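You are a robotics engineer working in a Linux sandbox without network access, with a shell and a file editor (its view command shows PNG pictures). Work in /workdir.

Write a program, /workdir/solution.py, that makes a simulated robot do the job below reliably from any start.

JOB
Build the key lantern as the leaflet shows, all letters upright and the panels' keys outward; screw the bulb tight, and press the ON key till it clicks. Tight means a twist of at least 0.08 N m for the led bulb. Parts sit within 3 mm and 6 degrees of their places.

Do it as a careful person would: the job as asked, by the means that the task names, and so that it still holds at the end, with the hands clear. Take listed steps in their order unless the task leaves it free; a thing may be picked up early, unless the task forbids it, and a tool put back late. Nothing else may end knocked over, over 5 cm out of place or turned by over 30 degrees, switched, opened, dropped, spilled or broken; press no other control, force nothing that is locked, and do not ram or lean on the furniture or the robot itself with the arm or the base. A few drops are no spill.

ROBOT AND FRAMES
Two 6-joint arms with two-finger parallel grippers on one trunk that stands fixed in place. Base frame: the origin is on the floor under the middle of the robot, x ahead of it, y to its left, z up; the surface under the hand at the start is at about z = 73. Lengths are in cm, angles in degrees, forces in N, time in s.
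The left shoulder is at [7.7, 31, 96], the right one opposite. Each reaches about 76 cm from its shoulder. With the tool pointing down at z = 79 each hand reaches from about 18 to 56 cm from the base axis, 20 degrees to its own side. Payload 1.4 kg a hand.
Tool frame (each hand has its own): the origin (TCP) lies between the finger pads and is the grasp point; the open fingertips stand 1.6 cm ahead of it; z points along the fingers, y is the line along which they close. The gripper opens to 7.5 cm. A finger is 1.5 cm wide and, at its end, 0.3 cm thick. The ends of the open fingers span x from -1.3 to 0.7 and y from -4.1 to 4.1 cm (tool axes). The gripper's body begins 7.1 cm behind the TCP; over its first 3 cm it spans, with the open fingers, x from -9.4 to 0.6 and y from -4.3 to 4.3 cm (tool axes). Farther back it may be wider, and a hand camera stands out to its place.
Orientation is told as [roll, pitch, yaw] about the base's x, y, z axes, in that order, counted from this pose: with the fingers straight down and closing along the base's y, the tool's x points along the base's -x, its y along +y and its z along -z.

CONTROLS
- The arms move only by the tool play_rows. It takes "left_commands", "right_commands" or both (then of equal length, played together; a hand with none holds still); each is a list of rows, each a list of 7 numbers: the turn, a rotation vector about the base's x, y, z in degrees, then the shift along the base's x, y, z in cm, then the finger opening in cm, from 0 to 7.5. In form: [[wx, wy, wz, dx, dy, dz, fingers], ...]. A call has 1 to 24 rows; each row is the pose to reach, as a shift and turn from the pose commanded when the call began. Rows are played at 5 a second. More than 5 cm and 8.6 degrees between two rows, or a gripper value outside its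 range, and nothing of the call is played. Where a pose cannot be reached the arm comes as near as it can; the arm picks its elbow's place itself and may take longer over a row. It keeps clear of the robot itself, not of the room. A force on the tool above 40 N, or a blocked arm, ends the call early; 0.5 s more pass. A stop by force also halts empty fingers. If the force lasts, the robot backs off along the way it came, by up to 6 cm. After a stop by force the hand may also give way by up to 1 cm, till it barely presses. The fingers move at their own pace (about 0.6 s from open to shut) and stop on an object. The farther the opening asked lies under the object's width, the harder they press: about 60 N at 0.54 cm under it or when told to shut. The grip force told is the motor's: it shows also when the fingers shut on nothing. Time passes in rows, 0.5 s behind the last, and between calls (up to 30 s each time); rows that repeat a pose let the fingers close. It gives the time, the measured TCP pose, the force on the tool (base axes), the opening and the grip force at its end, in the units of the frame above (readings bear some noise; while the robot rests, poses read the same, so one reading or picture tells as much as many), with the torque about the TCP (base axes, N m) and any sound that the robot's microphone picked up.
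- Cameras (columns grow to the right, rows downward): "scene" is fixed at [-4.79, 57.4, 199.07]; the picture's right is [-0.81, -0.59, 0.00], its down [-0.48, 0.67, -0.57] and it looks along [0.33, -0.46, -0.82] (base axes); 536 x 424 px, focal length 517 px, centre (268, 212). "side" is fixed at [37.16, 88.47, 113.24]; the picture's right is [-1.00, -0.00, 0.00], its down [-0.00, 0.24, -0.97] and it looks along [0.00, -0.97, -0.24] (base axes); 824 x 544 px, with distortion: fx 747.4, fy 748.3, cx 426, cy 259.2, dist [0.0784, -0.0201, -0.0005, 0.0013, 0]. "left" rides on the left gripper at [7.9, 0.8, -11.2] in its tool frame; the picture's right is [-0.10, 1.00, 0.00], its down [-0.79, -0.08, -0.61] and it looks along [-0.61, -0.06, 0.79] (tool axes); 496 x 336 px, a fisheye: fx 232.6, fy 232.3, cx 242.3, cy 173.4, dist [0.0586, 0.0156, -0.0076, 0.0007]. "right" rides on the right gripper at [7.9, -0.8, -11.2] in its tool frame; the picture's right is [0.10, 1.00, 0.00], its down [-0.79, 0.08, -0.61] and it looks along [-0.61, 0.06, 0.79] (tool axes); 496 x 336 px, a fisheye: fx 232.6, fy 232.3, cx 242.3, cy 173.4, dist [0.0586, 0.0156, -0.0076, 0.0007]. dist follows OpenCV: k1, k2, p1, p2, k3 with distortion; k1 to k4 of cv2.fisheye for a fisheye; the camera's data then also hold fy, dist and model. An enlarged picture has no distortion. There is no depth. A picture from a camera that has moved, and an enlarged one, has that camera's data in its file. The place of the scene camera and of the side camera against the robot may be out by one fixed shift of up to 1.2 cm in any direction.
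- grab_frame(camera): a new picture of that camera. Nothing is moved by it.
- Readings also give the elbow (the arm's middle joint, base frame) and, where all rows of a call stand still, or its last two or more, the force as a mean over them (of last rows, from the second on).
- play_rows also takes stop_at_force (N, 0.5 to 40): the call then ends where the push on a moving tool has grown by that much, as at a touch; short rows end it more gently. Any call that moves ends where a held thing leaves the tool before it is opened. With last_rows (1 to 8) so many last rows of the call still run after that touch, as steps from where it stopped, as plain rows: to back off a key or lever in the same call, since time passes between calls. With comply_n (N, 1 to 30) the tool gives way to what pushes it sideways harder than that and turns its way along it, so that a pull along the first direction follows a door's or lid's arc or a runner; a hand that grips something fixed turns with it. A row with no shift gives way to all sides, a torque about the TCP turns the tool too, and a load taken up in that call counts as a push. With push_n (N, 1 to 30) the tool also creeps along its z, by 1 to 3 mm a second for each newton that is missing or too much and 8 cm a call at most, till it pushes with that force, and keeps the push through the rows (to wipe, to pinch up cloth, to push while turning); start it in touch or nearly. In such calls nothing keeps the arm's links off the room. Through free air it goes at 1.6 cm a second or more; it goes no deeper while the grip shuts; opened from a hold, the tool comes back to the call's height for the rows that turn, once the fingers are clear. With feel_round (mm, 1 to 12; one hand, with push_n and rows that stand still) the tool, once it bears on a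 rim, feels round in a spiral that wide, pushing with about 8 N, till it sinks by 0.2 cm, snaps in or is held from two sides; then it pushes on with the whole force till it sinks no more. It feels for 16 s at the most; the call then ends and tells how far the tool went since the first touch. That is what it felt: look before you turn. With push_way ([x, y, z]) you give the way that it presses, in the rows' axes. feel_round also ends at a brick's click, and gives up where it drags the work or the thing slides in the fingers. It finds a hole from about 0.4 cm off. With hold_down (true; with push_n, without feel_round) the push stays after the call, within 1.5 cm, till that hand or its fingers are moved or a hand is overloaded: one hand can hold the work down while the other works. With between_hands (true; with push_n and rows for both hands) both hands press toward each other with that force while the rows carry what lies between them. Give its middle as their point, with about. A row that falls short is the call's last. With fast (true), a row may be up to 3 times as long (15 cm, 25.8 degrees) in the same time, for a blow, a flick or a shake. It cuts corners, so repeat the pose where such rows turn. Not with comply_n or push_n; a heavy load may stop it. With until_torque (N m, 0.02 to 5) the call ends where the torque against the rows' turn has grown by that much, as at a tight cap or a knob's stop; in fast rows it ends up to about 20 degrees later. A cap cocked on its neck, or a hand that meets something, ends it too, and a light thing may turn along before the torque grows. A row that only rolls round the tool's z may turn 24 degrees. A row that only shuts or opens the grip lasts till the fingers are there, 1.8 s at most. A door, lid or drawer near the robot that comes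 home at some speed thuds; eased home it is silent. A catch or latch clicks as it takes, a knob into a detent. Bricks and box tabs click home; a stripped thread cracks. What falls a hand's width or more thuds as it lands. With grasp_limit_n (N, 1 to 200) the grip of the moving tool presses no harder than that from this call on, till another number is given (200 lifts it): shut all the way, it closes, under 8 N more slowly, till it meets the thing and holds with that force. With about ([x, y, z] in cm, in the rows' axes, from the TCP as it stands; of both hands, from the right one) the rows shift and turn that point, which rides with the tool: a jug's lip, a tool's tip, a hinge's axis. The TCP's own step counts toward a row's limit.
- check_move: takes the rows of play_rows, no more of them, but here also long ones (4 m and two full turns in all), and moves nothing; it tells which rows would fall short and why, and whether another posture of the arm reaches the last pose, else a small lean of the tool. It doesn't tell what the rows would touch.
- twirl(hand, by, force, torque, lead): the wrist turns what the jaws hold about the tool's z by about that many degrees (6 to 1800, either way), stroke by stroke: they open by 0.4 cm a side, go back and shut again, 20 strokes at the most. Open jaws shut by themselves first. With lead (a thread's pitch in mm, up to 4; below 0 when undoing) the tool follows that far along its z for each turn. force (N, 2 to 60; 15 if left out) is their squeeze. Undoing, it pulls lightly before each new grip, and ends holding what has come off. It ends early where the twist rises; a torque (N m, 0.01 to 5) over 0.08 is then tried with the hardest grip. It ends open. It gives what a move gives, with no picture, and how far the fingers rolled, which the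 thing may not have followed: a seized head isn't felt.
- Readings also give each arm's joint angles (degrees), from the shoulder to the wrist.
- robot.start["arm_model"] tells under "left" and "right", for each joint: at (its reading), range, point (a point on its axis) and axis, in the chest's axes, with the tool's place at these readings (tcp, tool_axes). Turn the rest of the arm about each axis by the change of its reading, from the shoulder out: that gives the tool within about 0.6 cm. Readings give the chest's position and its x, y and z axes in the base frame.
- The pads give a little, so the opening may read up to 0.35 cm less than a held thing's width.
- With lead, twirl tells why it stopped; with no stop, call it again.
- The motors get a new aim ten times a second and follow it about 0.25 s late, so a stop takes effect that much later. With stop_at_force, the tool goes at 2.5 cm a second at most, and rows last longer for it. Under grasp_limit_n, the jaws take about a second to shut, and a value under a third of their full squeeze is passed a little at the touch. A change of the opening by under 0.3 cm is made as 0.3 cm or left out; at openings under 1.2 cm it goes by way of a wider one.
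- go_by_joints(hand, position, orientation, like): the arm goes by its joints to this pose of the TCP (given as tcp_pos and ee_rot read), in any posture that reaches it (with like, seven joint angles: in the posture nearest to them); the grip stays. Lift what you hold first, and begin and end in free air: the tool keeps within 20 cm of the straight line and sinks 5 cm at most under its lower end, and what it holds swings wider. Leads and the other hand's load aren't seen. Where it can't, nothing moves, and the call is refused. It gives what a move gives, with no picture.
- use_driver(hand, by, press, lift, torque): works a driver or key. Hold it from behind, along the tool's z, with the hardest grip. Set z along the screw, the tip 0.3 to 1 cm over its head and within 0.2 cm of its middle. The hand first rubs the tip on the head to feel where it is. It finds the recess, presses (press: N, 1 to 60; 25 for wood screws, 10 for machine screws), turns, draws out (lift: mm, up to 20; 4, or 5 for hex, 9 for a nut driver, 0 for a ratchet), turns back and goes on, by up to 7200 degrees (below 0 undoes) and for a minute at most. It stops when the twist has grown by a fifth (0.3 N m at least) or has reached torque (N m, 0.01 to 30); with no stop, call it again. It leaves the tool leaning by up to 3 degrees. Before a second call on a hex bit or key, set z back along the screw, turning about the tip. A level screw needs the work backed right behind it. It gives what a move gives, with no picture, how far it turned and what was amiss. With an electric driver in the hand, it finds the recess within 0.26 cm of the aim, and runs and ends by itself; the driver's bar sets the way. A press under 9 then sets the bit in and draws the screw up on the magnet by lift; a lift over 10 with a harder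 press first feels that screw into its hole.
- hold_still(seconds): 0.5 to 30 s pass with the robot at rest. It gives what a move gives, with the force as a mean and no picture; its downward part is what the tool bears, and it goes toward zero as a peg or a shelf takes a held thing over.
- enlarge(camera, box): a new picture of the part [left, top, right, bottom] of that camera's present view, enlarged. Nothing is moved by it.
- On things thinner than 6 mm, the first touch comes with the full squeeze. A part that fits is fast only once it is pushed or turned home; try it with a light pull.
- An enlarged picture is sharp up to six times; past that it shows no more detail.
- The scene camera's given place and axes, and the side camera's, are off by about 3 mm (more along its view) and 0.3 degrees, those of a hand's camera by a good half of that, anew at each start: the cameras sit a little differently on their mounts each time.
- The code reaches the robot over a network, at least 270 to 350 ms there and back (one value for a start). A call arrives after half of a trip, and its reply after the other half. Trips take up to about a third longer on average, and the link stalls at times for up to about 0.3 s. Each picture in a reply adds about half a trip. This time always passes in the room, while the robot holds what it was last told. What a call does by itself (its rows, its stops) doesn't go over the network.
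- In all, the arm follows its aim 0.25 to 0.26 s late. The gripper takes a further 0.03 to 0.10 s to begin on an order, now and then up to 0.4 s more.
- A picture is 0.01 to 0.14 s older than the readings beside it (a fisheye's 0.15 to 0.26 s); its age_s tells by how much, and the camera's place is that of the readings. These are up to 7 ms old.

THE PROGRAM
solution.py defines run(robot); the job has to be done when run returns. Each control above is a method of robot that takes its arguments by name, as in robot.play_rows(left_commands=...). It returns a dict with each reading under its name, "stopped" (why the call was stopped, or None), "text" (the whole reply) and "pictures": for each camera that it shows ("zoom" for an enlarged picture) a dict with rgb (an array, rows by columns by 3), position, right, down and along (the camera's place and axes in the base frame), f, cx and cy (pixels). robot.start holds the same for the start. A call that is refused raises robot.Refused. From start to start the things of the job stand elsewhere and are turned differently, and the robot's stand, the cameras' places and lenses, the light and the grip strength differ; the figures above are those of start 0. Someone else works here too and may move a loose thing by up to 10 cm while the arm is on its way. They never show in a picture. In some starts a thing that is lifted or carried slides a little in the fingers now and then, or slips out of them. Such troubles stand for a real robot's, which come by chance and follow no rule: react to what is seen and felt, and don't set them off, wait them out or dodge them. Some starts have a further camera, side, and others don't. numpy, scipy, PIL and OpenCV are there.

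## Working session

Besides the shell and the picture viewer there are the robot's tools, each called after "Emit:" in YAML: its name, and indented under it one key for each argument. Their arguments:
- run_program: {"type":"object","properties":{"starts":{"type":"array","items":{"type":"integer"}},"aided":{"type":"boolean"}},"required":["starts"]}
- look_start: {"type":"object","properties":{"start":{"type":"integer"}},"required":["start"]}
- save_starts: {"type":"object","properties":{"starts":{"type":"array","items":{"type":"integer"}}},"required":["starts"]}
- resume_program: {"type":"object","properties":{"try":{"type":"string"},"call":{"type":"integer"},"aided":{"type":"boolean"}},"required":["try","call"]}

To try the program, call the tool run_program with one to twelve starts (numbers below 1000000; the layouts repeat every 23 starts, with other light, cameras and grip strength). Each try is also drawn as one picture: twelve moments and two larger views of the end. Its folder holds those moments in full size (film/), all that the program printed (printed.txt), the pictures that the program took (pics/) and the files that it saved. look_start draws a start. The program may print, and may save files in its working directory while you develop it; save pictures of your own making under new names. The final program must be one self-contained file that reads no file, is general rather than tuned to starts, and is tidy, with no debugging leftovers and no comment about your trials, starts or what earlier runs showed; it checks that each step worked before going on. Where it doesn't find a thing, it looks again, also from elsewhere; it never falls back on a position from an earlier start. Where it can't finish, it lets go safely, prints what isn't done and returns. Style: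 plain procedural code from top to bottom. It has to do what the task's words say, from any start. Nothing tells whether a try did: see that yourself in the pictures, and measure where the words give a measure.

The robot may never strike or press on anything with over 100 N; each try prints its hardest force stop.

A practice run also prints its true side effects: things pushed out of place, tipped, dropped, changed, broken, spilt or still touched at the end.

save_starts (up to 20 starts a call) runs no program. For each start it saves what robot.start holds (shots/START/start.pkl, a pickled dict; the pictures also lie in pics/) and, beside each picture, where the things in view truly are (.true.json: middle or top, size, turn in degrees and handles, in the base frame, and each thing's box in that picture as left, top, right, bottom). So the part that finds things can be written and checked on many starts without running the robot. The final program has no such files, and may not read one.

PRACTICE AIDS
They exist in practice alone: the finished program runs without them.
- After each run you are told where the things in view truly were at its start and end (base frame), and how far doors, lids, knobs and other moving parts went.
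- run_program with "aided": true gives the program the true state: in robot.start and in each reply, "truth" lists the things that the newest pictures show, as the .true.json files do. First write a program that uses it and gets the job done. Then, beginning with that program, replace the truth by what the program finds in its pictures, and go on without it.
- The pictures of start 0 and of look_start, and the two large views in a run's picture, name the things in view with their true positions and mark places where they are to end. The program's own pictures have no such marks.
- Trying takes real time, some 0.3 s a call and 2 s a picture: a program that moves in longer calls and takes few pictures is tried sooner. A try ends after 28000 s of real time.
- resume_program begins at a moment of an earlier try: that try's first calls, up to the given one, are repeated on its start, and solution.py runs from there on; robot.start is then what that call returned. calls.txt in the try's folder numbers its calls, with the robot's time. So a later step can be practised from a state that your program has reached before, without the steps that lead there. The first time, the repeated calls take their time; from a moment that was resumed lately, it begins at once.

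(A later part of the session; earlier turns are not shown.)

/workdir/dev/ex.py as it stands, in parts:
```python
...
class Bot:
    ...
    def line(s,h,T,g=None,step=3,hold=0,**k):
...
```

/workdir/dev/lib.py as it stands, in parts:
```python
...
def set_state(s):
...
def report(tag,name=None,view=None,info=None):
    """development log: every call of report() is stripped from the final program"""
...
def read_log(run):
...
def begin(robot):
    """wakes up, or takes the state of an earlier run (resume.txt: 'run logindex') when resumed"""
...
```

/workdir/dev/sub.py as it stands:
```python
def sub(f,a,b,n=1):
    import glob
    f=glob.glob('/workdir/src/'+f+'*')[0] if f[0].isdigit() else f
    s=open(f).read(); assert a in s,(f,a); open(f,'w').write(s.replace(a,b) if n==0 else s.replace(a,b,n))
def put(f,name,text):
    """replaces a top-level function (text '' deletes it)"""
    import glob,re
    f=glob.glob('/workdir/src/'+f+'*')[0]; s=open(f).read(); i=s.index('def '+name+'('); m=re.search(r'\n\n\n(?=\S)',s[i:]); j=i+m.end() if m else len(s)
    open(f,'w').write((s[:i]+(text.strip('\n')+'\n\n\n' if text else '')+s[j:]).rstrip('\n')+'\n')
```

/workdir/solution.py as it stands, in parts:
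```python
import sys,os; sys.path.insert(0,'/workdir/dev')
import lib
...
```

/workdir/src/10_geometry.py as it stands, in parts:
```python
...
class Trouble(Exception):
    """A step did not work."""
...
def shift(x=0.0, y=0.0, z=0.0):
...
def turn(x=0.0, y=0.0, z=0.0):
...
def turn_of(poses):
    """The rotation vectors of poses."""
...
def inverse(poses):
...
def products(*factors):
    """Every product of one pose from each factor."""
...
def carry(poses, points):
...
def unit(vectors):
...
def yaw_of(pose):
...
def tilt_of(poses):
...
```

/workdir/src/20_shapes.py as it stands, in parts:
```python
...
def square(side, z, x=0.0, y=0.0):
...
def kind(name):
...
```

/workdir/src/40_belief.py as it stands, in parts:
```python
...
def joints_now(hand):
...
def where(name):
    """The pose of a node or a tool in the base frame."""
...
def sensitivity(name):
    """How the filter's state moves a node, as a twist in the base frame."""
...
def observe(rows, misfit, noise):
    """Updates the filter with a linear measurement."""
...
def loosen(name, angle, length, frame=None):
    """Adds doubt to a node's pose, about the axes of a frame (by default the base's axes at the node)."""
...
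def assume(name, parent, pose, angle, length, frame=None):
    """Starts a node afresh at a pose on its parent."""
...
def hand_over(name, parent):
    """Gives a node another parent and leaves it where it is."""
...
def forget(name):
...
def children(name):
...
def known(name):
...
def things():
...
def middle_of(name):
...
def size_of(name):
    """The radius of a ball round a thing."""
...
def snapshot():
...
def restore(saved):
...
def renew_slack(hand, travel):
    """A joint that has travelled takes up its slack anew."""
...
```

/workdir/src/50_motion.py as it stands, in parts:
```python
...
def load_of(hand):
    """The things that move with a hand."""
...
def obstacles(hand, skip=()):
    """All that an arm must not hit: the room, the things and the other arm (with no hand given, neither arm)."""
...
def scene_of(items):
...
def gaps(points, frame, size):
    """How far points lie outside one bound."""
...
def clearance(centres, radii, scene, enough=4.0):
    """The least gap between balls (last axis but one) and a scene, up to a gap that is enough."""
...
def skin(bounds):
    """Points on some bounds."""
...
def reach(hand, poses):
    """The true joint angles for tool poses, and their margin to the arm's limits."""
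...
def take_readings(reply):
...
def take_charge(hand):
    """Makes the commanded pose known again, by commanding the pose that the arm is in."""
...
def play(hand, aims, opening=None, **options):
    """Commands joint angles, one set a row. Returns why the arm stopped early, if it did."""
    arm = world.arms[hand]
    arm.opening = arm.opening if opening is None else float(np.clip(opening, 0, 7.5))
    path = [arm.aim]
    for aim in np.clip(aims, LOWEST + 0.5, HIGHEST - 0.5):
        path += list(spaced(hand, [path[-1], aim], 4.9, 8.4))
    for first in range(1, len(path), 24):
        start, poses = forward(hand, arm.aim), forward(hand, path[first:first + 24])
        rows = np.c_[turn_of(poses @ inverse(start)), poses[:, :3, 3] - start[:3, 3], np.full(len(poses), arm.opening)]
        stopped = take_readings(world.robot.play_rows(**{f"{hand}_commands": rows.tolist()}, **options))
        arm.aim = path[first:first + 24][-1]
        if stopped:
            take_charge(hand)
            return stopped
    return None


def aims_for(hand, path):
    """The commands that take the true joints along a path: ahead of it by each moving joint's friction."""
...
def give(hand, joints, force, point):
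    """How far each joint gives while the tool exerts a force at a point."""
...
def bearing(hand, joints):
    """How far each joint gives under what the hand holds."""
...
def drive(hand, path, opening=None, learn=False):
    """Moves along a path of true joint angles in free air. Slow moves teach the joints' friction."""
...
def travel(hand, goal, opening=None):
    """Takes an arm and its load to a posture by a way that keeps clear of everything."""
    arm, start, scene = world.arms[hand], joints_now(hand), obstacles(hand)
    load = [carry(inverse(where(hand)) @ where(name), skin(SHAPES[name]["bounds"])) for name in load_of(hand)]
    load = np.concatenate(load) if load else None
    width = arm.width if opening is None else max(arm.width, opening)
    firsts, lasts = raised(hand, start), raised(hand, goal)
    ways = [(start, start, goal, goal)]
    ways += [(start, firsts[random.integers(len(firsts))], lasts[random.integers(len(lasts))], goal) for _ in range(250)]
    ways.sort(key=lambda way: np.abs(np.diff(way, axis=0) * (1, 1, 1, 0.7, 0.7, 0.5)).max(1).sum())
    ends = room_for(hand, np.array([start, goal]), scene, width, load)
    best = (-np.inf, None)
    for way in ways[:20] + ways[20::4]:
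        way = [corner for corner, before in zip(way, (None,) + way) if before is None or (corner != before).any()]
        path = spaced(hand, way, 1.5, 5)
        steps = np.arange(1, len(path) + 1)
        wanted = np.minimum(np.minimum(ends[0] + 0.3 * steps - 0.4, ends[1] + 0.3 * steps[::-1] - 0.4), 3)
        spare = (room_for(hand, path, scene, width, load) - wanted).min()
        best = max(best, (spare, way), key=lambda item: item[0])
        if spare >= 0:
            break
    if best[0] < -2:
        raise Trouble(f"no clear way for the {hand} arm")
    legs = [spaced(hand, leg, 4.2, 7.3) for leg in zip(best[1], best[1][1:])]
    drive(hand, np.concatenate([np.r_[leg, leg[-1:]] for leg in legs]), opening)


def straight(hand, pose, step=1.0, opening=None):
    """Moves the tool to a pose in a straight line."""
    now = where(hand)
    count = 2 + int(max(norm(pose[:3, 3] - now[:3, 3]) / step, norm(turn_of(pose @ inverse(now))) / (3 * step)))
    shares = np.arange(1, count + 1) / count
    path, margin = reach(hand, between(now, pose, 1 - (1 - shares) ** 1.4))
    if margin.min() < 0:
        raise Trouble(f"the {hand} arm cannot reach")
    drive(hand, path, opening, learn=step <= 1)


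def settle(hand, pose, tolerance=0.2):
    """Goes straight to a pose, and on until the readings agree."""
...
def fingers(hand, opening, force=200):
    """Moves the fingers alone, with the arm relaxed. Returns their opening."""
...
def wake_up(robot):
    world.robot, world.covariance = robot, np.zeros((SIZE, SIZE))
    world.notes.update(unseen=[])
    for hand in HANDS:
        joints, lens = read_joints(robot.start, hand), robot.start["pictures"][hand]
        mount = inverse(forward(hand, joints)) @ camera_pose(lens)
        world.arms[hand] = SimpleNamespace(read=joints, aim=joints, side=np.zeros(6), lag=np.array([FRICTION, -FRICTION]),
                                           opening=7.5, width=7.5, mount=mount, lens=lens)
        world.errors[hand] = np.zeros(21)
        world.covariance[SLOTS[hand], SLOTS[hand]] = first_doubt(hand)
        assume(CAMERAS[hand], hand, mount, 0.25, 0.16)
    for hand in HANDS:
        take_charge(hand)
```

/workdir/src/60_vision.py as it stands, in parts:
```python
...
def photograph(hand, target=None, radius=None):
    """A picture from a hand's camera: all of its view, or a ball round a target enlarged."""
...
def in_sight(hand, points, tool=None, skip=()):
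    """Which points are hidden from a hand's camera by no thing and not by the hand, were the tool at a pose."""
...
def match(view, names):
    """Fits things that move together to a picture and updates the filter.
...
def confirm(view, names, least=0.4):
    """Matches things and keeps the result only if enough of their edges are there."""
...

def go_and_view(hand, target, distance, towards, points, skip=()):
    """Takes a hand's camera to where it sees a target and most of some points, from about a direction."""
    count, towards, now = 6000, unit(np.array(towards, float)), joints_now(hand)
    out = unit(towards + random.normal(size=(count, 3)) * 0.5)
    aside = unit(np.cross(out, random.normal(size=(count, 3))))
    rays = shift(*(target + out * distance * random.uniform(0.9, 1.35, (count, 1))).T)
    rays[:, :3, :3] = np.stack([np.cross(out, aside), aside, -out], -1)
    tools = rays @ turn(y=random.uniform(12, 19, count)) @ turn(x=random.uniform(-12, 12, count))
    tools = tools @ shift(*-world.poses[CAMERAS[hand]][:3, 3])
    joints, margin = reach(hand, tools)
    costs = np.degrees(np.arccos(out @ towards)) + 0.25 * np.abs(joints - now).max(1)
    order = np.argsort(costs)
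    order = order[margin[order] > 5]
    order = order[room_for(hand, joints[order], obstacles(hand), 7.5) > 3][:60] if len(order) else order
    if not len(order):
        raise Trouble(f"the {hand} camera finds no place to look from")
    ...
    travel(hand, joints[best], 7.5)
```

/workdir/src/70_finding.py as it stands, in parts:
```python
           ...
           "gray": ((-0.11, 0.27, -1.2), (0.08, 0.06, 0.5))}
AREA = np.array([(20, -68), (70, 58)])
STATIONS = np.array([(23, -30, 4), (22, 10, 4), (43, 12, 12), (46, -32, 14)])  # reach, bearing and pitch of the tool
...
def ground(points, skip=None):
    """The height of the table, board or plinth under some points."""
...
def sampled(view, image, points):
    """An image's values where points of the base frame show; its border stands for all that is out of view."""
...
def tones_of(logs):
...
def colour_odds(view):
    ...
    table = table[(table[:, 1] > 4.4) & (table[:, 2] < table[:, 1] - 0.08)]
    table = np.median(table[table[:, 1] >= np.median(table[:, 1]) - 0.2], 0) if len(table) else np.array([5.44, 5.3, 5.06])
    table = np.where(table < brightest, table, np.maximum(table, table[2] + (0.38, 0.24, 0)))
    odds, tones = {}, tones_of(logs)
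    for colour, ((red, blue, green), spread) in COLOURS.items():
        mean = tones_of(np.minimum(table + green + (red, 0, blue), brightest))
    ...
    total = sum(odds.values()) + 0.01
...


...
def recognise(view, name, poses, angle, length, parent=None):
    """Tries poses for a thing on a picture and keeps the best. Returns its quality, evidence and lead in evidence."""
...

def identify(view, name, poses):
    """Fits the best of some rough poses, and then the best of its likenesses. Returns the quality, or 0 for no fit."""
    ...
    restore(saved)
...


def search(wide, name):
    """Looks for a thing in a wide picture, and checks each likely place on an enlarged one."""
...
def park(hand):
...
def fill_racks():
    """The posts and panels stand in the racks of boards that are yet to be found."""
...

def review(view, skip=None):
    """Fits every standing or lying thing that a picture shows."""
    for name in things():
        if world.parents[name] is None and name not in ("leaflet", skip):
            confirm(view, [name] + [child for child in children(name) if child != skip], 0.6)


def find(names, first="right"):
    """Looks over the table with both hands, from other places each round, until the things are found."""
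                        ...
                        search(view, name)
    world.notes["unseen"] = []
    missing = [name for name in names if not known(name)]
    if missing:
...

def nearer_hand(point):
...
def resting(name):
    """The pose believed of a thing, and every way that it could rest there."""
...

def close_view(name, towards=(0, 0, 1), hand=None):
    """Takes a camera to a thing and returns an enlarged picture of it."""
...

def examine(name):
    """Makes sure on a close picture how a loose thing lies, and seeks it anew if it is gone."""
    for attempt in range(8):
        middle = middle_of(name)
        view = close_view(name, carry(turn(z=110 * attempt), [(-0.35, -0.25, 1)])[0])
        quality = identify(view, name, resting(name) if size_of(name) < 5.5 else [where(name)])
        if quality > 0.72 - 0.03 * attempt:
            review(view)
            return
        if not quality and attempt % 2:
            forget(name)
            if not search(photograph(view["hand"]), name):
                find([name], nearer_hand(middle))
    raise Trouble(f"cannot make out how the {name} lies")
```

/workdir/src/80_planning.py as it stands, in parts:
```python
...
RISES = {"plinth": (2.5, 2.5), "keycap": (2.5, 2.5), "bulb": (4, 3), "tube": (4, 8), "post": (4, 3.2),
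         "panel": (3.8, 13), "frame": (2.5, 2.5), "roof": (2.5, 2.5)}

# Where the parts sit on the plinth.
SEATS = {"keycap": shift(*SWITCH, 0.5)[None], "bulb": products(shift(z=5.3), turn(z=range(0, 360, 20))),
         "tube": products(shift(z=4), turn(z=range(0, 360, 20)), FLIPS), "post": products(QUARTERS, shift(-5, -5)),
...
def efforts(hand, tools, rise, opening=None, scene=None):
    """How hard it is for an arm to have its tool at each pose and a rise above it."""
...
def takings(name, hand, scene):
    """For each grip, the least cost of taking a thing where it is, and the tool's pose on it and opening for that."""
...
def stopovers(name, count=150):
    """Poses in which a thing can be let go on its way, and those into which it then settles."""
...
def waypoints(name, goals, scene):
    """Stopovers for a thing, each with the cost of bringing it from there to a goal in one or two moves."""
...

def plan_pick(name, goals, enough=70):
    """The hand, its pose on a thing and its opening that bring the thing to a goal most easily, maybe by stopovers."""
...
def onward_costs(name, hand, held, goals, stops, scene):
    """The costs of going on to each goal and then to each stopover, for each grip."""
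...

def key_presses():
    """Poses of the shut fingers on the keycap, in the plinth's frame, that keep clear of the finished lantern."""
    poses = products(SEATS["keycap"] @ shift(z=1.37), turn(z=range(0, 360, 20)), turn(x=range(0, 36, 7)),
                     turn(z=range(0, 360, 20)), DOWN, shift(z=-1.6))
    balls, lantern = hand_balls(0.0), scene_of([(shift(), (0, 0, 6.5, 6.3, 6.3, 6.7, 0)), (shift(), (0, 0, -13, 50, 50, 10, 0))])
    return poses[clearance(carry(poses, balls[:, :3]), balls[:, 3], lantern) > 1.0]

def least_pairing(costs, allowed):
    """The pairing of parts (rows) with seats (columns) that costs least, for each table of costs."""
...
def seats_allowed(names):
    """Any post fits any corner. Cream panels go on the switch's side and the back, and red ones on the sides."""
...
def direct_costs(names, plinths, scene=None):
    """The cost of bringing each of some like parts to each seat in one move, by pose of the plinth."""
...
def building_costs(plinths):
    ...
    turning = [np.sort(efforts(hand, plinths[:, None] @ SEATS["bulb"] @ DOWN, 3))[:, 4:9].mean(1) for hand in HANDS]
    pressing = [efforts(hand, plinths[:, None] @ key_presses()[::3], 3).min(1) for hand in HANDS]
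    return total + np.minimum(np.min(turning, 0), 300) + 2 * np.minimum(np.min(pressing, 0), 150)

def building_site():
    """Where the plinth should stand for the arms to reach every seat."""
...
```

Emit:
resume_program:
  try: "runs/027_start3"
  call: 204
  aided: true

```text
start 3: the program ran to its end; ended at 446 s after 40 calls; force stops 0; side effects: none; picture: runs/028_start3/film.png
truly, at the start (base frame, cm): lantern plinth middle [48.5, -8.3, 75.7], turned 17.0 degrees; frosted tube middle [46.5, 11.3, 77.9], turned -24.0 degrees; corner post middle [56.1, -35.9, 81.1], turned 84.0 degrees; corner post middle [55.5, -41.5, 81.1], turned -6.0 degrees; corner post middle [54.9, -47.0, 81.1], turned 84.0 degrees; corner post middle [54.3, -52.6, 81.1], turned 174.0 degrees; cream key panel middle [37.6, 21.9, 79.4], turned -91.0 degrees; red key panel middle [43.0, 21.9, 79.4], turned -91.0 degrees; cream key panel middle [53.8, 21.7, 79.4], turned -91.0 degrees; red key panel middle [48.4, 21.8, 79.4], turned -91.0 degrees; top frame middle [42.0, -32.3, 74.5], turned 45.0 degrees; lantern roof middle [35.1, -53.0, 75.5], turned 9.0 degrees; led bulb middle [56.1, 36.9, 74.4], turned -99.0 degrees; red keycap middle [57.5, -32.5, 74.6], turned -23.0 degrees; post board middle [46.5, -43.3, 74.5], turned -96.0 degrees; panel board middle [46.3, 16.8, 74.9], turned -91.0 degrees
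truly, at the end (base frame, cm): lantern plinth middle [37.8, -3.3, 75.7], turned -138.0 degrees; frosted tube middle [50.0, 14.5, 77.9], turned -21.0 degrees; corner post middle [56.0, -35.8, 81.1], turned 85.0 degrees; corner post middle [55.4, -41.4, 81.1], turned -6.0 degrees; corner post middle [54.8, -47.0, 81.1], turned 84.0 degrees; corner post middle [54.3, -52.5, 81.1], turned 174.0 degrees; cream key panel middle [40.4, 24.6, 79.4], turned -87.0 degrees; red key panel middle [45.8, 24.8, 79.4], turned -87.0 degrees; cream key panel middle [56.6, 25.4, 79.4], turned -87.0 degrees; red key panel middle [51.2, 25.1, 79.4], turned -87.0 degrees; top frame middle [41.9, -32.3, 74.5], turned 45.0 degrees; lantern roof middle [35.0, -53.0, 75.5], turned 9.0 degrees; led bulb middle [38.9, -4.5, 79.9], turned 163.0 degrees; red keycap middle [33.2, 1.9, 77.4], turned -140.0 degrees; panel board middle [49.4, 20.0, 74.9], turned -87.0 degrees; lantern leaflet middle [75.9, -11.2, 86.3], turned -80.0 degrees
left 88
right 200
20 None [-0.06, 0.19, 0.45] [0.0, -2.2, 2.5] [-0.13  0.01 -0.02] [-0.53  0.46 -2.86] 3.33 []
20 None [0.04, -0.05, 0.45] [-2.2, -2.3, 1.3] [-0.06  0.03  0.  ] [-0.22  0.41 -2.84] 3.35 []
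20 None [-0.03, 0.02, 0.48] [-2.2, -2.2, 1.9] [-0.14  0.08 -0.04] [-0.52  0.2  -3.08] 3.29 []
   -> [-0.02  0.   -0.33] -0.3703854000502578 [38.54 -4.87] [([38.6, -6.4, 75.7], -1.0), ([38.6, -4.8, 79.9], -59.0)]
30 None [-0.03, 0.15, 0.5] [-1.3, -2.6, 2.5] [ 0.03  0.01 -0.07] [-0.36  0.41 -3.28] 3.28 []
30 None [-0.05, 0.11, 0.64] [-1.7, -0.6, 3.1] [ 0.   -0.07 -0.09] [-0.42  0.48 -3.73] 3.29 []
30 None [0.04, 0.18, 0.54] [-1.6, -2.8, 3.3] [ 0.38  0.12 -0.06] [-0.65  0.91 -3.42] 3.31 []
   -> [-0.01  0.01 -0.39] -2.669725668575295 [38.46 -4.95] [([37.7, -6.3, 75.7], -36.0), ([38.6, -5.0, 79.9], -95.0)]
45 None [-0.15, 0.19, 0.44] [-1.3, -0.7, 2.8] [-0.24 -0.13 -0.11] [-0.04 -0.41 -2.99] 3.29 []
45 None [-0.11, 0.24, 0.45] [0.1, 0.5, 2.8] [-0.07 -0.18 -0.14] [ 0.12  0.14 -2.99] 3.29 []
45 None [0.0, 0.03, 0.51] [-0.7, -2.5, 2.0] [ 0.17 -0.13 -0.14] [ 0.08  0.17 -3.19] 3.29 []
   -> [ 0.    0.01 -0.37] 2.4910659153897394 [38.68 -5.14] [([37.3, -5.2, 75.7], -88.0), ([38.9, -5.1, 79.9], -146.0)]
70 None [-0.03, 0.09, 0.55] [-1.2, -1.9, 1.8] [-0.51 -0.19 -0.14] [-0.1  -0.34 -4.  ] 3.26 []
70 None [0.09, -0.18, 0.74] [-3.5, -1.7, 2.7] [-0.66  0.07 -0.13] [-0.14 -0.2  -4.76] 3.26 []
70 None [0.09, -0.19, 0.69] [-2.5, -2.2, 2.5] [-0.55  0.09 -0.13] [-0.13 -0.33 -4.37] 3.26 []
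   -> [ 0.    0.03 -0.3 ] 3.0202025063741273 [38.53 -4.56] [([37.8, -3.3, 75.7], -138.0), ([38.9, -4.5, 79.9], 163.0)]
```

```bash
cd /workdir
cat > dev/r1.py <<'EOF'
from lib import *
import lib
lib.report=lambda *a:None
L=read_log('022_start5'); set_state(L[-1][2])
n='keycap'; print(where(n), [ (m,middle_of(m).round(1)) for m in things() if kind(m)==m])
scene=obstacles(None,[n])
for h in HANDS:
    c,t,o=takings(n,h,scene); print(h,np.sort(c)[:10])
    c,t,o=takings(n,h,None); print(h,np.sort(c)[:10])
t=time.time(); st=waypoints(n,where('plinth')@SEATS[n],scene); print(len(st[0]),np.sort(st[2])[:10],time.time()-t)
EOF
cd dev; python r1.py
```

```text
[[  0.99  -0.12   0.03  50.19]
 [  0.12   0.99   0.07 -52.01]
 [ -0.03  -0.06   1.    73.69]
 [  0.     0.     0.     1.  ]] [('plinth', array([40.4, -5.2, 75.9])), ('post board', array([ 48.2, -41.7,  74.5])), ('panel board', array([48.5, 18.5, 75.1])), ('keycap', array([ 50.2, -52. ,  74.4])), ('bulb', array([35.5,  5.3, 74.5])), ('tube', array([64. ,  7.3, 77.5])), ('frame', array([ 47.8, -34.9,  74.5])), ('roof', array([ 37.8, -52. ,  75.5])), ('leaflet', array([78.8, -8.4, 85.4]))]
left [inf inf inf inf inf inf inf inf inf inf]
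left [inf inf inf inf inf inf inf inf inf inf]
right [50.03 62.34 68.82   inf   inf   inf   inf   inf   inf   inf]
right [3.54 3.55 3.72 3.85 4.62 4.87 5.54 5.56 5.73 5.8 ]
150 [53.82 53.82 53.82 53.82 53.82 53.82 53.85 53.85 53.86 53.87] 0.4526054859161377
```

```bash
cd /workdir; python - <<'EOF'
import sys; sys.path.insert(0,'/workdir/dev')
from sub import *
# ---- finding
sub('70','''    odds, tones = {}, tones_of(logs)
''','''    world.arms[view["hand"]].table, odds, tones = table, {}, tones_of(logs)
''')
put('70','identify','''
def tinted(view, name, colour, other, points):
    """The share of some points on a thing whose hue is nearer to one colour than to another."""
    logs = np.log(sampled(view, view["rgb"], carry(where(name), points)) + 8.0)
    hues = tones_of(logs - world.arms[view["hand"]].table)[:, :2]
    near, far = (norm((hues - COLOURS[key][0][:2]) / COLOURS[key][1][:2], axis=1) for key in (colour, other))
    return np.mean(near < far)


def identify(view, name, poses):
    """Fits the best of some rough poses, and then the best of its likenesses. Returns the quality, or 0 for no fit."""
    saved, tilt, (colour, _, points) = snapshot(), RESTS[name][1], SHAPES[name]["spots"][0]
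    angle, length = ((tilt, tilt, 5), (2, 2, 0.05)) if name in STANDING else ((tilt, tilt, 11), (0.7, 0.7, 0.5))
    recognise(view, name, poses, angle, length)
    poses = where(name) @ LIKENESSES.get(kind(name), [np.eye(4)])
    restore(saved)
    quality, evidence, lead = recognise(view, name, poses, np.minimum(angle, 5), length)
    report("identify", name, view, [quality, evidence, lead, tinted(view, name, colour, "table", points)])
    needed = min(1.5 * size_of(name), 25) + 9 * len(children(name)) * (name != "plinth")
    if quality < 0.58 or evidence < needed or name in ("bulb", "tube") and tinted(view, name, colour, "table", points) < 0.5:
        restore(saved)
        return 0.0
    return quality


def lay_down(name):
    """Tells the filter that a loose thing's lowest points lie on what is under them."""
    points = carry(where(name), np.unique(np.reshape(SHAPES[name]["lines"], (-1, 3)), axis=0))
    points = np.r_[points, np.reshape([where(name)[:3, 3] - (0, 0, radius) for radius in SHAPES[name]["balls"]], (-1, 3))]
    heights = ground(points)
    spaces = points[:, 2] - heights
    low = np.flatnonzero(spaces < spaces.min() + 0.15)
    under = [board for board in SUPPORTS if np.allclose(heights[low], where(board)[2, 3])] or [None]
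    if abs(spaces.min()) < 0.7 and np.ptp(ground(points[low, None] + square(0.8, 0))) == 0:
        moves = sensitivity(name) - sensitivity(under[0])
        rows = moves[5] + np.outer(points[low, 1], moves[0]) - np.outer(points[low, 0], moves[1])
        observe(rows, -spaces[low], np.full(len(low), 0.025 * np.sqrt(len(low))))
''')
put('70','close_view','''
def close_view(name, towards=(0, 0, 1)):
    """Takes a camera to a thing and returns an enlarged picture of it."""
    middle = middle_of(name)
    hand = nearer_hand(middle)
    park(OTHER[hand])
    points = carry(where(name), skin(SHAPES[name]["bounds"]))
    go_and_view(hand, middle, 19 + size_of(name), towards, points + unit(points - middle) * 0.5 + (0, 0, 0.5), [name] + children(name))
    return photograph(hand, middle, size_of(name) + 2.5)
''')
put('70','examine','''
def examine(name):
    """Makes sure on a close picture how a thing lies, and seeks it anew if it is gone."""
    for attempt in range(8):
        if not known(name):
            find([name])
        middle, parent = middle_of(name), world.parents[name]
        view = close_view(name, carry(turn(z=110 * attempt), [(-0.35, -0.25, 1)])[0])
        review(view, name)
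        if parent:
            if refit(view, name, 1.0, 0.15) > 0.55:
                return
        else:
            quality = identify(view, name, resting(name) if size_of(name) < 5.5 else [where(name)])
            if quality > 0.72 - 0.03 * attempt:
                if name not in STANDING:
                    lay_down(name)
                return
            if quality:
                continue
        if attempt % 2:
            forget(name)
            if not search(photograph(view["hand"]), name):
                find([name], nearer_hand(middle))
    raise Trouble(f"cannot make out how the {name} lies")


def read_rack(board):
    """Looks which way the posts' grooves or the panels' keys face, and which panels are red."""
    view = close_view(board, (-0.6, 0, 1))
    if not confirm(view, [board] + children(board), 0.55):
        examine(board)
        view = close_view(board, (-0.6, 0, 1))
    for name in children(board):
        view, saved = photograph(view["hand"], middle_of(name) + (0, 0, 2), 6), snapshot()
        pose = where(name)
        _, _, lead = recognise(view, name, pose @ LIKENESSES[kind(name)], 0.7, 0.1, board)
        turned = norm(turn_of(inverse(pose) @ where(name))) > 45
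        if turned and lead < 5:
            restore(saved)
        if name in PANELS:
            keys = np.array([(x, -0.8, z) for x in (-2.9, -1, 1, 2.9) for z in (3.6, 5.5, 7.5)])
            keys = keys[in_sight(view["hand"], carry(where(name), keys), skip=[name])]
            world.notes["red"][name] = tinted(view, name, "red", "table", keys) > 0.4
        report("rack", name, view, (round(lead, 1), turned, name in PANELS and (len(keys), tinted(view, name, "red", "table", keys))))
''')
sub('70','''    world.notes["unseen"] = []
    missing''','''    world.notes["unseen"] = []
    missing''')
sub('60','''def go_and_view(''','''def refit(view, name, angle, length, frame=None):
    """Matches a thing that may have moved a little, or much more if that fits clearly better. Returns the quality."""
    saved, results = snapshot(), []
    for scale, handicap in ((1, 0), (4, 0.05), (12, 0.08)):
        restore(saved)
        loosen(name, np.minimum(np.multiply(angle, scale), 15), np.multiply(length, scale), frame)
        quality, evidence = match(view, [name])
        results.append((evidence - handicap * (abs(evidence) + 5), quality, snapshot(), scale))
    _, quality, best, scale = max(results, key=lambda result: result[0])
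    restore(best if quality > 0.45 else saved)
    report("refit", name, view, [quality, float(scale), *[result[0] for result in results]])
    return quality


def go_and_view(''')
sub('50','''    arm, start, scene = world.arms[hand], joints_now(hand), obstacles(hand)
    load = [''','''    arm, start, scene = world.arms[hand], joints_now(hand), obstacles(hand)
    opening = None if load_of(hand) else opening
    load = [''')
sub('50','world.notes.update(unseen=[])','world.notes.update(unseen=[], red={})')
sub('50','opening=7.5, width=7.5, mount=mount, lens=lens)','opening=7.5, width=7.5, mount=mount, lens=lens, table=BRIGHT_TABLE)')
sub('70','np.array([5.44, 5.3, 5.06])','BRIGHT_TABLE')
sub('70','AREA = np','BRIGHT_TABLE = np.array([5.44, 5.3, 5.06])\nAREA = np')
# ---- planning
sub('80','products(shift(z=5.3), turn(z=range(0, 360, 20)))','products(shift(z=5.8), turn(z=range(0, 360, 20)))')
sub('80','"panel": (3.8, 13)','"panel": (3.8, 13.2)')
put('80','key_presses','''
def key_presses():
    """Poses of the shut fingers on the keycap, in the plinth's frame."""
    leans = [turn(z=heading) @ turn(x=tilt) for tilt in (7, 14) for heading in range(0, 360, 45)]
    return products(SEATS["keycap"] @ shift(z=1.37), [np.eye(4)] + leans, turn(z=range(0, 360, 30)), DOWN, shift(-0.1, 0, -1.6))
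''')
sub('80','key_presses()[::3], 3)','key_presses()[::5], 3)')
sub('80','''+ 2 * np.minimum(np.min(pressing, 0), 150)''','''+ np.minimum(np.min(pressing, 0), 300)''')
put('80','plan_pick','''
def plan_pick(name, goals, direct=True):
    """The hand, its pose on a thing and its opening that bring the thing to a goal most easily, maybe by stopovers."""
    scene, held = obstacles(None, [name]), GRIPS[kind(name)].poses
    options, stops = [(hand, *takings(name, hand, scene)) for hand in HANDS], None
    best = SimpleNamespace(cost=np.inf)
    for detour in (False, True) if direct else (True,):
        if detour and best.cost > 70 and name != "plinth":
            stops = waypoints(name, goals, scene)
        for hand, costs, tools, openings in options:
            able = np.argsort(costs)[:min(np.isfinite(costs).sum(), 300)]
            onward = onward_costs(name, hand, held[able], goals if direct else goals[:0], stops, scene)
            totals = costs[able] + onward.min(0, initial=np.inf)
            if totals.min(initial=np.inf) < best.cost:
                grip = able[totals.argmin()]
                best = SimpleNamespace(cost=totals.min(), hand=hand, tool=tools[grip], held=held[grip], opening=openings[grip], stops=stops)
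    if not np.isfinite(best.cost):
        raise Trouble(f"no way to bring the {name} to its place")
    return best
''')
EOF
cat > src/90_skills.py <<'EOF'

# ---------------------------------------------------------------- taking and putting

# For each part: the height over its seat at which it first meets something, the height under which it is
# surely guided, and the force that pushes it home.
FITS = {"keycap": (0.5, 0.25, 2), "bulb": (0.5, 0.25, 2), "tube": (0.8, 0.4, 5), "post": (2.0, 1.55, 6),
        "panel": (12.35, 10.8, 3), "frame": (1.15, 0.6, 6), "roof": (0.7, 0.35, 3)}
THREAD, PITCH = 0.9, 0.3  # how far the bulb screws down, and how far in one turn


def glance(hand, name):
    """Measures a thing that stands still, and those round it, from where the hand is. Returns the quality."""
    view = photograph(hand, middle_of(name), size_of(name) + 3)
    review(view, name)
    return refit(view, name, 0.4, 0.05)


def gripping(hand, name):
    width = GRIPS[kind(name)].width
    return max(width - 0.5, 0.2) < world.arms[hand].width < width + 0.3


def check_hold(hand, name, seat=None):
    """Measures how a thing sits in the fingers, where it may slide, and how it stands to its seat."""
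    if not gripping(hand, name):
        raise Trouble(f"the {name} is not in the fingers")
    target = middle_of(name) if seat is None else (middle_of(name) + (where("plinth") @ seat)[:3, 3] * 0 + where(name)[:3, 3]) / 2
    view = photograph(hand, target, size_of(name) + 5)
    if refit(view, name, (0.2, 0.8, 0.3), (0.08, 0.01, 0.08), where(hand)) < 0.45:
        raise Trouble(f"the {name} has shifted in the fingers")
    seen = review(view)
    if seat is not None and "plinth" not in seen:
        report("lost", "plinth", view)
        examine("plinth")
        return False
    return True


def tool_for(name, pose):
    """The tool's pose that has a held thing at a pose."""
    return pose @ inverse(world.poses[name])


def go_to(hand, tool, opening=None):
    joints, margin = reach(hand, tool)
    if margin < 0:
        raise Trouble(f"the {hand} arm cannot reach")
    park(OTHER[hand])
    travel(hand, joints, opening)


def take(name, plan):
    """Grips a thing as planned and lifts it."""
    hand, (lift, rise) = plan.hand, RISES[kind(name)]
    go_to(hand, shift(z=lift) @ where(name) @ plan.tool, plan.opening)
    for height in (0.6 * lift, 0):
        before = where(name)
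        if glance(hand, name) < 0.5 or name != "bulb" and norm(turn_of(inverse(before) @ where(name))[:2 + (name != "tube")]) > 8:
            raise Trouble(f"the {name} is not as it was")
        settle(hand, shift(z=height) @ where(name) @ plan.tool)
    fingers(hand, 0, GRIPS[kind(name)].force)
    off = inverse(where(name) @ plan.held) @ where(hand)
    report("closed", name, None, [world.arms[hand].width, *off[:3, 3], *turn_of(off)])
    if not gripping(hand, name):
        fingers(hand, plan.opening)
        straight(hand, shift(z=lift) @ where(hand))
        raise Trouble(f"the fingers missed the {name}")
    lift = max(lift, rise - misfit(name, SEATS[kind(name)][0])[2, 3]) if world.parents[name] == "plinth" else lift
    held = plan.held @ shift(off[0, 3], 0, off[2, 3]) @ turn(y=turn_of(off)[1])
    assume(name, hand, inverse(held), (0.7, 2, 1.5), (0.15, 0.05, 0.15), where(hand))
    straight(hand, shift(z=lift) @ where(hand))
    check_hold(hand, name)


def let_go(hand, name, parent, pose=None):
    """Opens the fingers and lifts the hand off a thing, which stays as it is or settles into a pose."""
    grips = GRIPS[kind(name)]
    fingers(hand, grips.width + 2 * grips.gaps[-1])
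    hand_over(name, parent)
    if pose is None:
        loosen(name, 0.7, 0.08)
    else:
        assume(name, parent, pose, (0.1, 0.1, 2) if name == "plinth" else 4, (0.3, 0.3, 0.05))
    straight(hand, shift(z=RISES[kind(name)][0]) @ where(hand))


def put_down(hand, name, pose, settled):
    """Sets a held thing down on the table or a board."""
    go_to(hand, tool_for(name, shift(z=RISES[kind(name)][0]) @ pose))
    check_hold(hand, name)
    settle(hand, tool_for(name, shift(z=0.7) @ pose))
    straight(hand, tool_for(name, shift(z=-0.15) @ pose), 0.3)
    let_go(hand, name, None, settled)
    examine(name)


def misfit(name, seat):
    """A thing's pose against a seat, in the plinth's axes about the seat."""
    centre = shift(*seat[:3, 3])
    return inverse(where("plinth") @ centre) @ where(name) @ inverse(seat) @ centre


def offsets(name, seat):
    """How far the lowest points of a thing lie from their places in a seat, in the plinth's axes."""
    points = skin(SHAPES[name]["bounds"])
    points = points[carry(seat, points)[:, 2] < carry(seat, points)[:, 2].min() + 0.1]
    return carry(inverse(where("plinth")) @ where(name), points) - carry(seat, points)


def note(tag, name, seat):
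    m = offsets(name, seat)
    report(tag, name, None, [*m.mean(0)[:2], m[:, 2].max(), *turn_of(misfit(name, seat))])


def bear(hand, name, seat, heights, down, aside=(0, 0)):
    """Leads a held thing through heights over its seat, while it pushes down and aside. Returns the height it has."""
    poses = where("plinth") @ shift(z=heights) @ seat
    path, margin = reach(hand, tool_for(name, poses))
    if margin.min() < 0:
        raise Trouble(f"the {hand} arm cannot reach")
    forces = np.c_[np.broadcast_to(aside, (len(path), 2)), -np.broadcast_to(down, len(path))] @ where("plinth")[:3, :3].T
    pushes = [give(hand, path[-1], force, poses[-1][:3, 3]) for force in forces]
    play(hand, aims_for(hand, path) + bearing(hand, path[-1]) + pushes)
    if not gripping(hand, name):
        raise Trouble(f"the {name} is not in the fingers")
    return offsets(name, seat)[:, 2].max()


def enter(hand, name, seat):
    """Brings a held thing from above into the mouth of its seat. Tells whether it got in."""
    first, guided, _ = FITS[kind(name)]
    for height in (0.7, 0.45):
        if not check_hold(hand, name, seat):
            return False
        settle(hand, tool_for(name, where("plinth") @ shift(z=first + height) @ seat), 0.12)
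    note("hover", name, seat)
    heights = np.r_[np.linspace(first + 0.35, guided - 0.2, 5 + int(4 * (first - guided))), np.full(3, guided - 0.2)]
    height = bear(hand, name, seat, heights, np.r_[np.zeros(len(heights) - 4), 0.3, 0.7, 1, 1])
    note("landed", name, seat)
    for _ in range(3):
        if height < guided - 0.2:
            return True
        renew_slack(hand, np.full(6, 6))
        if not check_hold(hand, name, seat):
            return False
        off = offsets(name, seat)
        note("seen", name, seat)
        if off[:, 2].max() < guided:
            return True
        nudges = np.outer((0.4, 0.8, 1.2, 1.6, 2, 2.2, 1.2, 0, 0), -unit(off.mean(0)[:2]))
        height = bear(hand, name, seat, np.full(len(nudges), guided - 0.2), 1.0, nudges)
        note("nudged", name, seat)
    return height < guided - 0.1


def sink(hand, name, seat):
    """Pushes a held thing down its seat, rocking it where it sticks. Tells whether it got home."""
    force, height, sticking = FITS[kind(name)][2], offsets(name, seat)[:, 2].max(), 0
    while sticking < 3:
        goal, turns = max(height - 2.8, 0), np.linspace(0, 4 * np.pi, 17)
        if sticking:
            height = bear(hand, name, seat, np.full(17, goal), force, 1.2 * np.sin(turns / 4)[:, None] * np.c_[np.cos(turns), np.sin(turns)])
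        else:
            heights = np.r_[np.linspace(height, goal, 2 + int(1.5 * height - 1.5 * goal)), np.full(4 * (goal == 0), goal)]
            height = bear(hand, name, seat, heights, np.where(heights > 0, 0.7, force))
        note("sunk", name, seat)
        if goal == 0 and height < 0.3:
            bear(hand, name, seat, np.zeros(2), (force / 2, 0))
            return True
        sticking = sticking + 1 if height > goal + 1 or goal == 0 else 0
    return False


def insert(hand, name, seat):
    """Lowers a held thing into a seat, pushes it home and lets go."""
    for attempt in range(6):
        top = tool_for(name, where("plinth") @ shift(z=RISES[kind(name)][1]) @ seat)
        if norm(offsets(name, seat).mean(0)[:2]) > 2 or attempt == 0:
            go_to(hand, top)
        else:
            straight(hand, top)
        if enter(hand, name, seat) and sink(hand, name, seat):
            return let_go(hand, name, "plinth")
    straight(hand, tool_for(name, where("plinth") @ shift(z=RISES[kind(name)][1]) @ seat))
    raise Trouble(f"the {name} does not go into its place")


def deliver(hand, name, seats, stops):
    """Takes a held thing into the easiest of some seats, or to a stopover."""
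    held, scene = inverse(world.poses[name])[None], obstacles(None, [name])
    costs = onward_costs(name, hand, held, where("plinth") @ seats, stops, scene)[:, 0]
    if not np.isfinite(costs).any():
        raise Trouble(f"the {hand} hand finds no place for the {name}")
    best = costs.argmin()
    report("onward", name, None, (int(best), len(seats), round(costs.min())))
    if best < len(seats):
        insert(hand, name, seats[best])
    else:
        put_down(hand, name, stops[0][best - len(seats)], stops[1][best - len(seats)])


def move(name, seats, direct=True):
    """Moves a thing once: into a seat, or to a stopover on the way there."""
    plan = plan_pick(name, where("plinth") @ seats, direct)
    report("plan", name, None, (plan.hand, round(plan.cost), round(tilt_of(where(name) @ plan.tool @ DOWN)), bool(plan.stops)))
    take(name, plan)
    deliver(plan.hand, name, seats if direct else seats[:0], plan.stops)
    return plan.hand


def free_hands():
    """After a mishap: sets down what a hand still holds, and forgets where a thing is that it has lost."""
    for hand in HANDS:
        for name in children(hand):
            if gripping(hand, name):
                stops = waypoints(name, where("plinth") @ SEATS[kind(name)], obstacles(None, [name]))
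                deliver(hand, name, SEATS[kind(name)][:0], (*stops[:2], np.minimum(stops[2], 200)))
            else:
                forget(name)


# ---------------------------------------------------------------- the snap and the screw

def heard(sound):
    return any(sound in line for line in world.notes["reply"]["text"].splitlines() if line.startswith("heard"))


def press_key():
    """Presses the ON key with shut fingers until it clicks."""
    tools = key_presses()
    costs = np.array([efforts(hand, where("plinth") @ tools, 3, 0, obstacles(None, ["keycap"])) for hand in HANDS])
    side, index = np.unravel_index((costs + tilt_of(tools @ DOWN)).argmin(), costs.shape)
    hand, tool = HANDS[side], tools[index]
    go_to(hand, shift(z=3) @ where("plinth") @ tool, 0)
    for height in (1.0, 0.3):
        glance(hand, "keycap")
        off = shift(*offsets("keycap", SEATS["keycap"][0]).mean(0)[:2], height)
        settle(hand, where("plinth") @ off @ tool, 0.1)
    top = where(hand)
    for force in (8, 16, 23, 30):
        take_readings(world.robot.play_rows(**{f"{hand}_commands": [[0] * 7] * 8}, push_n=force))
        clicked = heard("snap") or heard("click")
        if clicked:
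            break
    report("pressed", None, None, (force, clicked, (where(hand) - top)[:3, 3]))
    take_charge(hand)
    straight(hand, shift(z=2) @ top)
    loosen("keycap", 1, 0.08)
    glance(hand, "keycap")
    note("pressed", "keycap", SEATS["keycap"][0])
    if not clicked:
        raise Trouble("the ON key has not clicked")


def turning_tools(height, angles):
    """Upright grips on the bulb, turned clockwise by some angles and down its thread."""
    return where("plinth") @ SEATS["bulb"][0] @ shift(z=height - PITCH * (angles - angles[0]) / 360) @ turn(z=-angles) @ DOWN @ shift(z=-0.3)


def longest_stroke():
    """The hand that can turn the bulb farthest in one go, and the angles of that stroke."""
    angles, scene, strokes = np.arange(0, 720, 8), obstacles(None, ["bulb"]), []
    for hand in HANDS:
        tools = np.concatenate([turning_tools(-THREAD, angles[[index]]) for index in range(len(angles))])
        easy = efforts(hand, tools, 4, 5.2, scene) < 25
        strokes += [(hand, angles[first:first + np.argmin(np.r_[easy[first:first + 24], False])]) for first in range(45)]
    hand, angles = max(strokes, key=lambda stroke: len(stroke[1]))
    if len(angles) < 6:
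        raise Trouble("no hand can turn the bulb")
    return hand, angles


def twist(hand, height, angles):
    """Turns the gripped bulb. Returns the torque at the end, or infinity where a torque stopped the turn."""
    path = reach(hand, turning_tools(height, angles))[0]
    aims = aims_for(hand, np.r_[path[1:], path[-1:], path[-1:]]) + give(hand, path[-1], np.array([0, 0, -2]), where(hand)[:3, 3])
    return np.inf if play(hand, aims, until_torque=0.25) else world.notes["reply"][f"{hand}_torque"][2]


def screw_bulb():
    """Screws the bulb down stroke by stroke, until it is low and resists a further turn."""
    hand, angles = longest_stroke()
    go_to(hand, turning_tools(3.5, angles)[0], 5.2)
    heights = []
    for _ in range(2500 // (angles[-1] - angles[0])):
        loosen("plinth", (0, 0, 1), (0.1, 0.1, 0))
        loosen("bulb", 0.2, (0.03, 0.03, 0.15))
        if glance(hand, "bulb") < 0.5:
            raise Trouble("the bulb is not in its socket")
        heights.append(misfit("bulb", SEATS["bulb"][0])[2, 3])
        if len(heights) * (angles[-1] - angles[0]) > 900 and heights[-1] > -0.15:
            break
        settle(hand, turning_tools(heights[-1], angles)[0])
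        fingers(hand, 0, 16)
        torque = twist(hand, heights[-1], angles[:-1])
        got = np.interp(yaw_of(turning_tools(0, angles)[0] @ inverse(where(hand))) % 360, (0, 300, 360), (0, 300, 0)) + angles[0]
        further = twist(hand, heights[-1] - PITCH * (got - angles[0]) / 360, got + np.array([0, 4, 8, 10])) if torque > 0.12 else 0
        report("stroke", "bulb", None, [heights[-1], got - angles[0], torque, further])
        fingers(hand, 5.2)
        back = angles[angles <= got][::-1]
        drive(hand, reach(hand, shift(z=0.3) @ np.concatenate([turning_tools(heights[-1], back[[index]]) for index in range(len(back))]))[0])
        if further > 0.17 and heights[-1] - PITCH * (got - angles[0]) / 360 < 0.15 - THREAD:
            straight(hand, shift(z=4) @ where(hand))
            return
    straight(hand, shift(z=4) @ where(hand))
    raise Trouble("the bulb is not tight")
EOF
cat > src/95_job.py <<'EOF'

# ---------------------------------------------------------------- the job

LOOSE = ("keycap", "bulb", "tube", "frame", "roof")
FASTENINGS = {"keycap": press_key, "bulb": screw_bulb}


def seat_of(name, seats):
    """The seat that a thing sits in, if any."""
    for seat in seats if known(name) and world.parents[name] == "plinth" else ():
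        off, angles = offsets(name, seat), turn_of(misfit(name, seat))
        if name in ("bulb", "tube"):
            off = misfit(name, seat)[None, :3, 3] * (1, 1, name == "tube" or misfit(name, seat)[2, 3] > 0)
            angles = tilt_of(misfit(name, seat))
        if norm(off.mean(0)[:2]) < 0.45 and np.abs(off[:, 2]).max() < 0.33 and norm(angles) < 5 + 10 * (name == "bulb"):
            return seat
    return None


def clear_off(name):
    """Sets aside the loose things that lean on a thing."""
    scene = scene_of([(where(name), bounds) for bounds in SHAPES[name]["bounds"]])
    for other in LOOSE:
        if other != name and known(other) and world.parents[other] is None and 3 < tilt_of(where(other)) % 90 < 87:
            points = carry(where(other), skin(SHAPES[other]["bounds"]))
            points = points[points[:, 2] > ground(points, name) + 0.5]
            if other != "bulb" and clearance(points, 0.0, scene) < 0.3:
                report("leans", other, None, name)
                move(other, SEATS[other], direct=False)


def persist(step, name, *arguments):
    """Tries a step until it has worked, and looks at its thing anew after each mishap."""
    mishaps = 0
    while True:
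        try:
            if mishaps:
                free_hands()
                examine(name)
            return step(name, *arguments)
        except Trouble as trouble:
            report("TROUBLE", name, None, str(trouble))
            mishaps += 1
            if mishaps > 6:
                raise


def place_plinth(name):
    """Moves the plinth to where the arms reach all its seats, unless it stands so already."""
    site = building_site()
    if not np.allclose(site, where(name)):
        clear_off(name)
        plan = plan_pick(name, site[None])
        take(name, plan)
        put_down(plan.hand, name, site, site)


def install(name, seats):
    """Brings a part into one of some seats by as many moves as it takes, and fastens it."""
    for _ in range(6):
        seat = seat_of(name, seats)
        if seat is not None:
            assume(name, "plinth", seat if name not in FASTENINGS else world.poses[name], 0.4, 0.05)
            FASTENINGS.get(name, lambda: None)()
            world.placed[name] = seat
            report("DONE", name)
            return
        clear_off(name)
        hand = move(name, seats)
        if world.parents[name] == "plinth" and (glance(hand, name) < 0.5 or seat_of(name, seats) is None):
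            examine(name)
        note("left", name, min(seats, key=lambda seat: np.abs(offsets(name, seat)).max()))
    raise Trouble(f"the {name} does not stay in its place")


def build():
    fill_racks()
    find([*STANDING, *LOOSE])
    for name in ("plinth", *LOOSE):
        examine(name)
    for board in SUPPORTS[1:]:
        read_rack(board)
    report("SURVEYED")
    persist(place_plinth, "plinth")
    report("DONE", "plinth")
    assemble()


def assemble():
    for names in (["keycap"], ["bulb"], ["tube"], POSTS, PANELS, ["frame"], ["roof"]):
        seats = SEATS[kind(names[0])]
        if len(names) > 1:
            allowed = seats_allowed(names)
            for row, name in enumerate(names):
                allowed[row] &= [name not in world.placed or np.allclose(seat, world.placed[name]) for seat in seats]
            order = least_pairing(direct_costs(names, where("plinth")[None])[0], allowed)[0]
        for row, name in enumerate(names):
            if name not in world.placed:
                persist(install, name, seats[[order[row]]] if len(names) > 1 else seats)


def run(robot):
    wake_up(robot)
    try:
        build()
    except Trouble as trouble:
        missing = [name for name in (*LOOSE, *POSTS, *PANELS) if name not in world.placed]
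        print(f"Stopped: {trouble}. Not done: {', '.join(missing)}.")
    for hand in HANDS:
        park(hand)
EOF
python - <<'EOF'
import sys; sys.path.insert(0,'/workdir/dev')
from sub import *
put('70','review','''
def review(view, skip=None):
    """Fits every standing or lying thing that a picture shows, and returns the names of those that fit."""
    return [name for name in things() if world.parents[name] is None and name not in ("leaflet", skip)
            and confirm(view, [name] + [child for child in children(name) if child != skip], 0.55)]
''')
sub('90','''    target = middle_of(name) if seat is None else (middle_of(name) + (where("plinth") @ seat)[:3, 3] * 0 + where(name)[:3, 3]) / 2
    view = photograph(hand, target, size_of(name) + 5)''','''    view = photograph(hand, (middle_of(name) + where(name)[:3, 3]) / 2, size_of(name) + 5)''')
EOF
cat > dev/main.py <<'EOF'
import sys,os; sys.path.insert(0,'/workdir/dev')
import lib
from lib import *
import traceback
def run(robot):
    resumed=begin(robot); t=time.process_time()
    try:
        if not resumed: build()
        else:
            if not world.notes.get('sited',True): persist(place_plinth,'plinth')
            free_hands() if os.path.exists('/workdir/free') else None; assemble()
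        for h in HANDS: park(h)
    except Exception: print(traceback.format_exc()[-500:])
    print('cpu',round(time.process_time()-t),'placed',len(world.placed))
EOF
cp dev/main.py solution.py; python -c "
import sys; sys.path.insert(0,'dev'); import lib"
```

```text
(no output)
```

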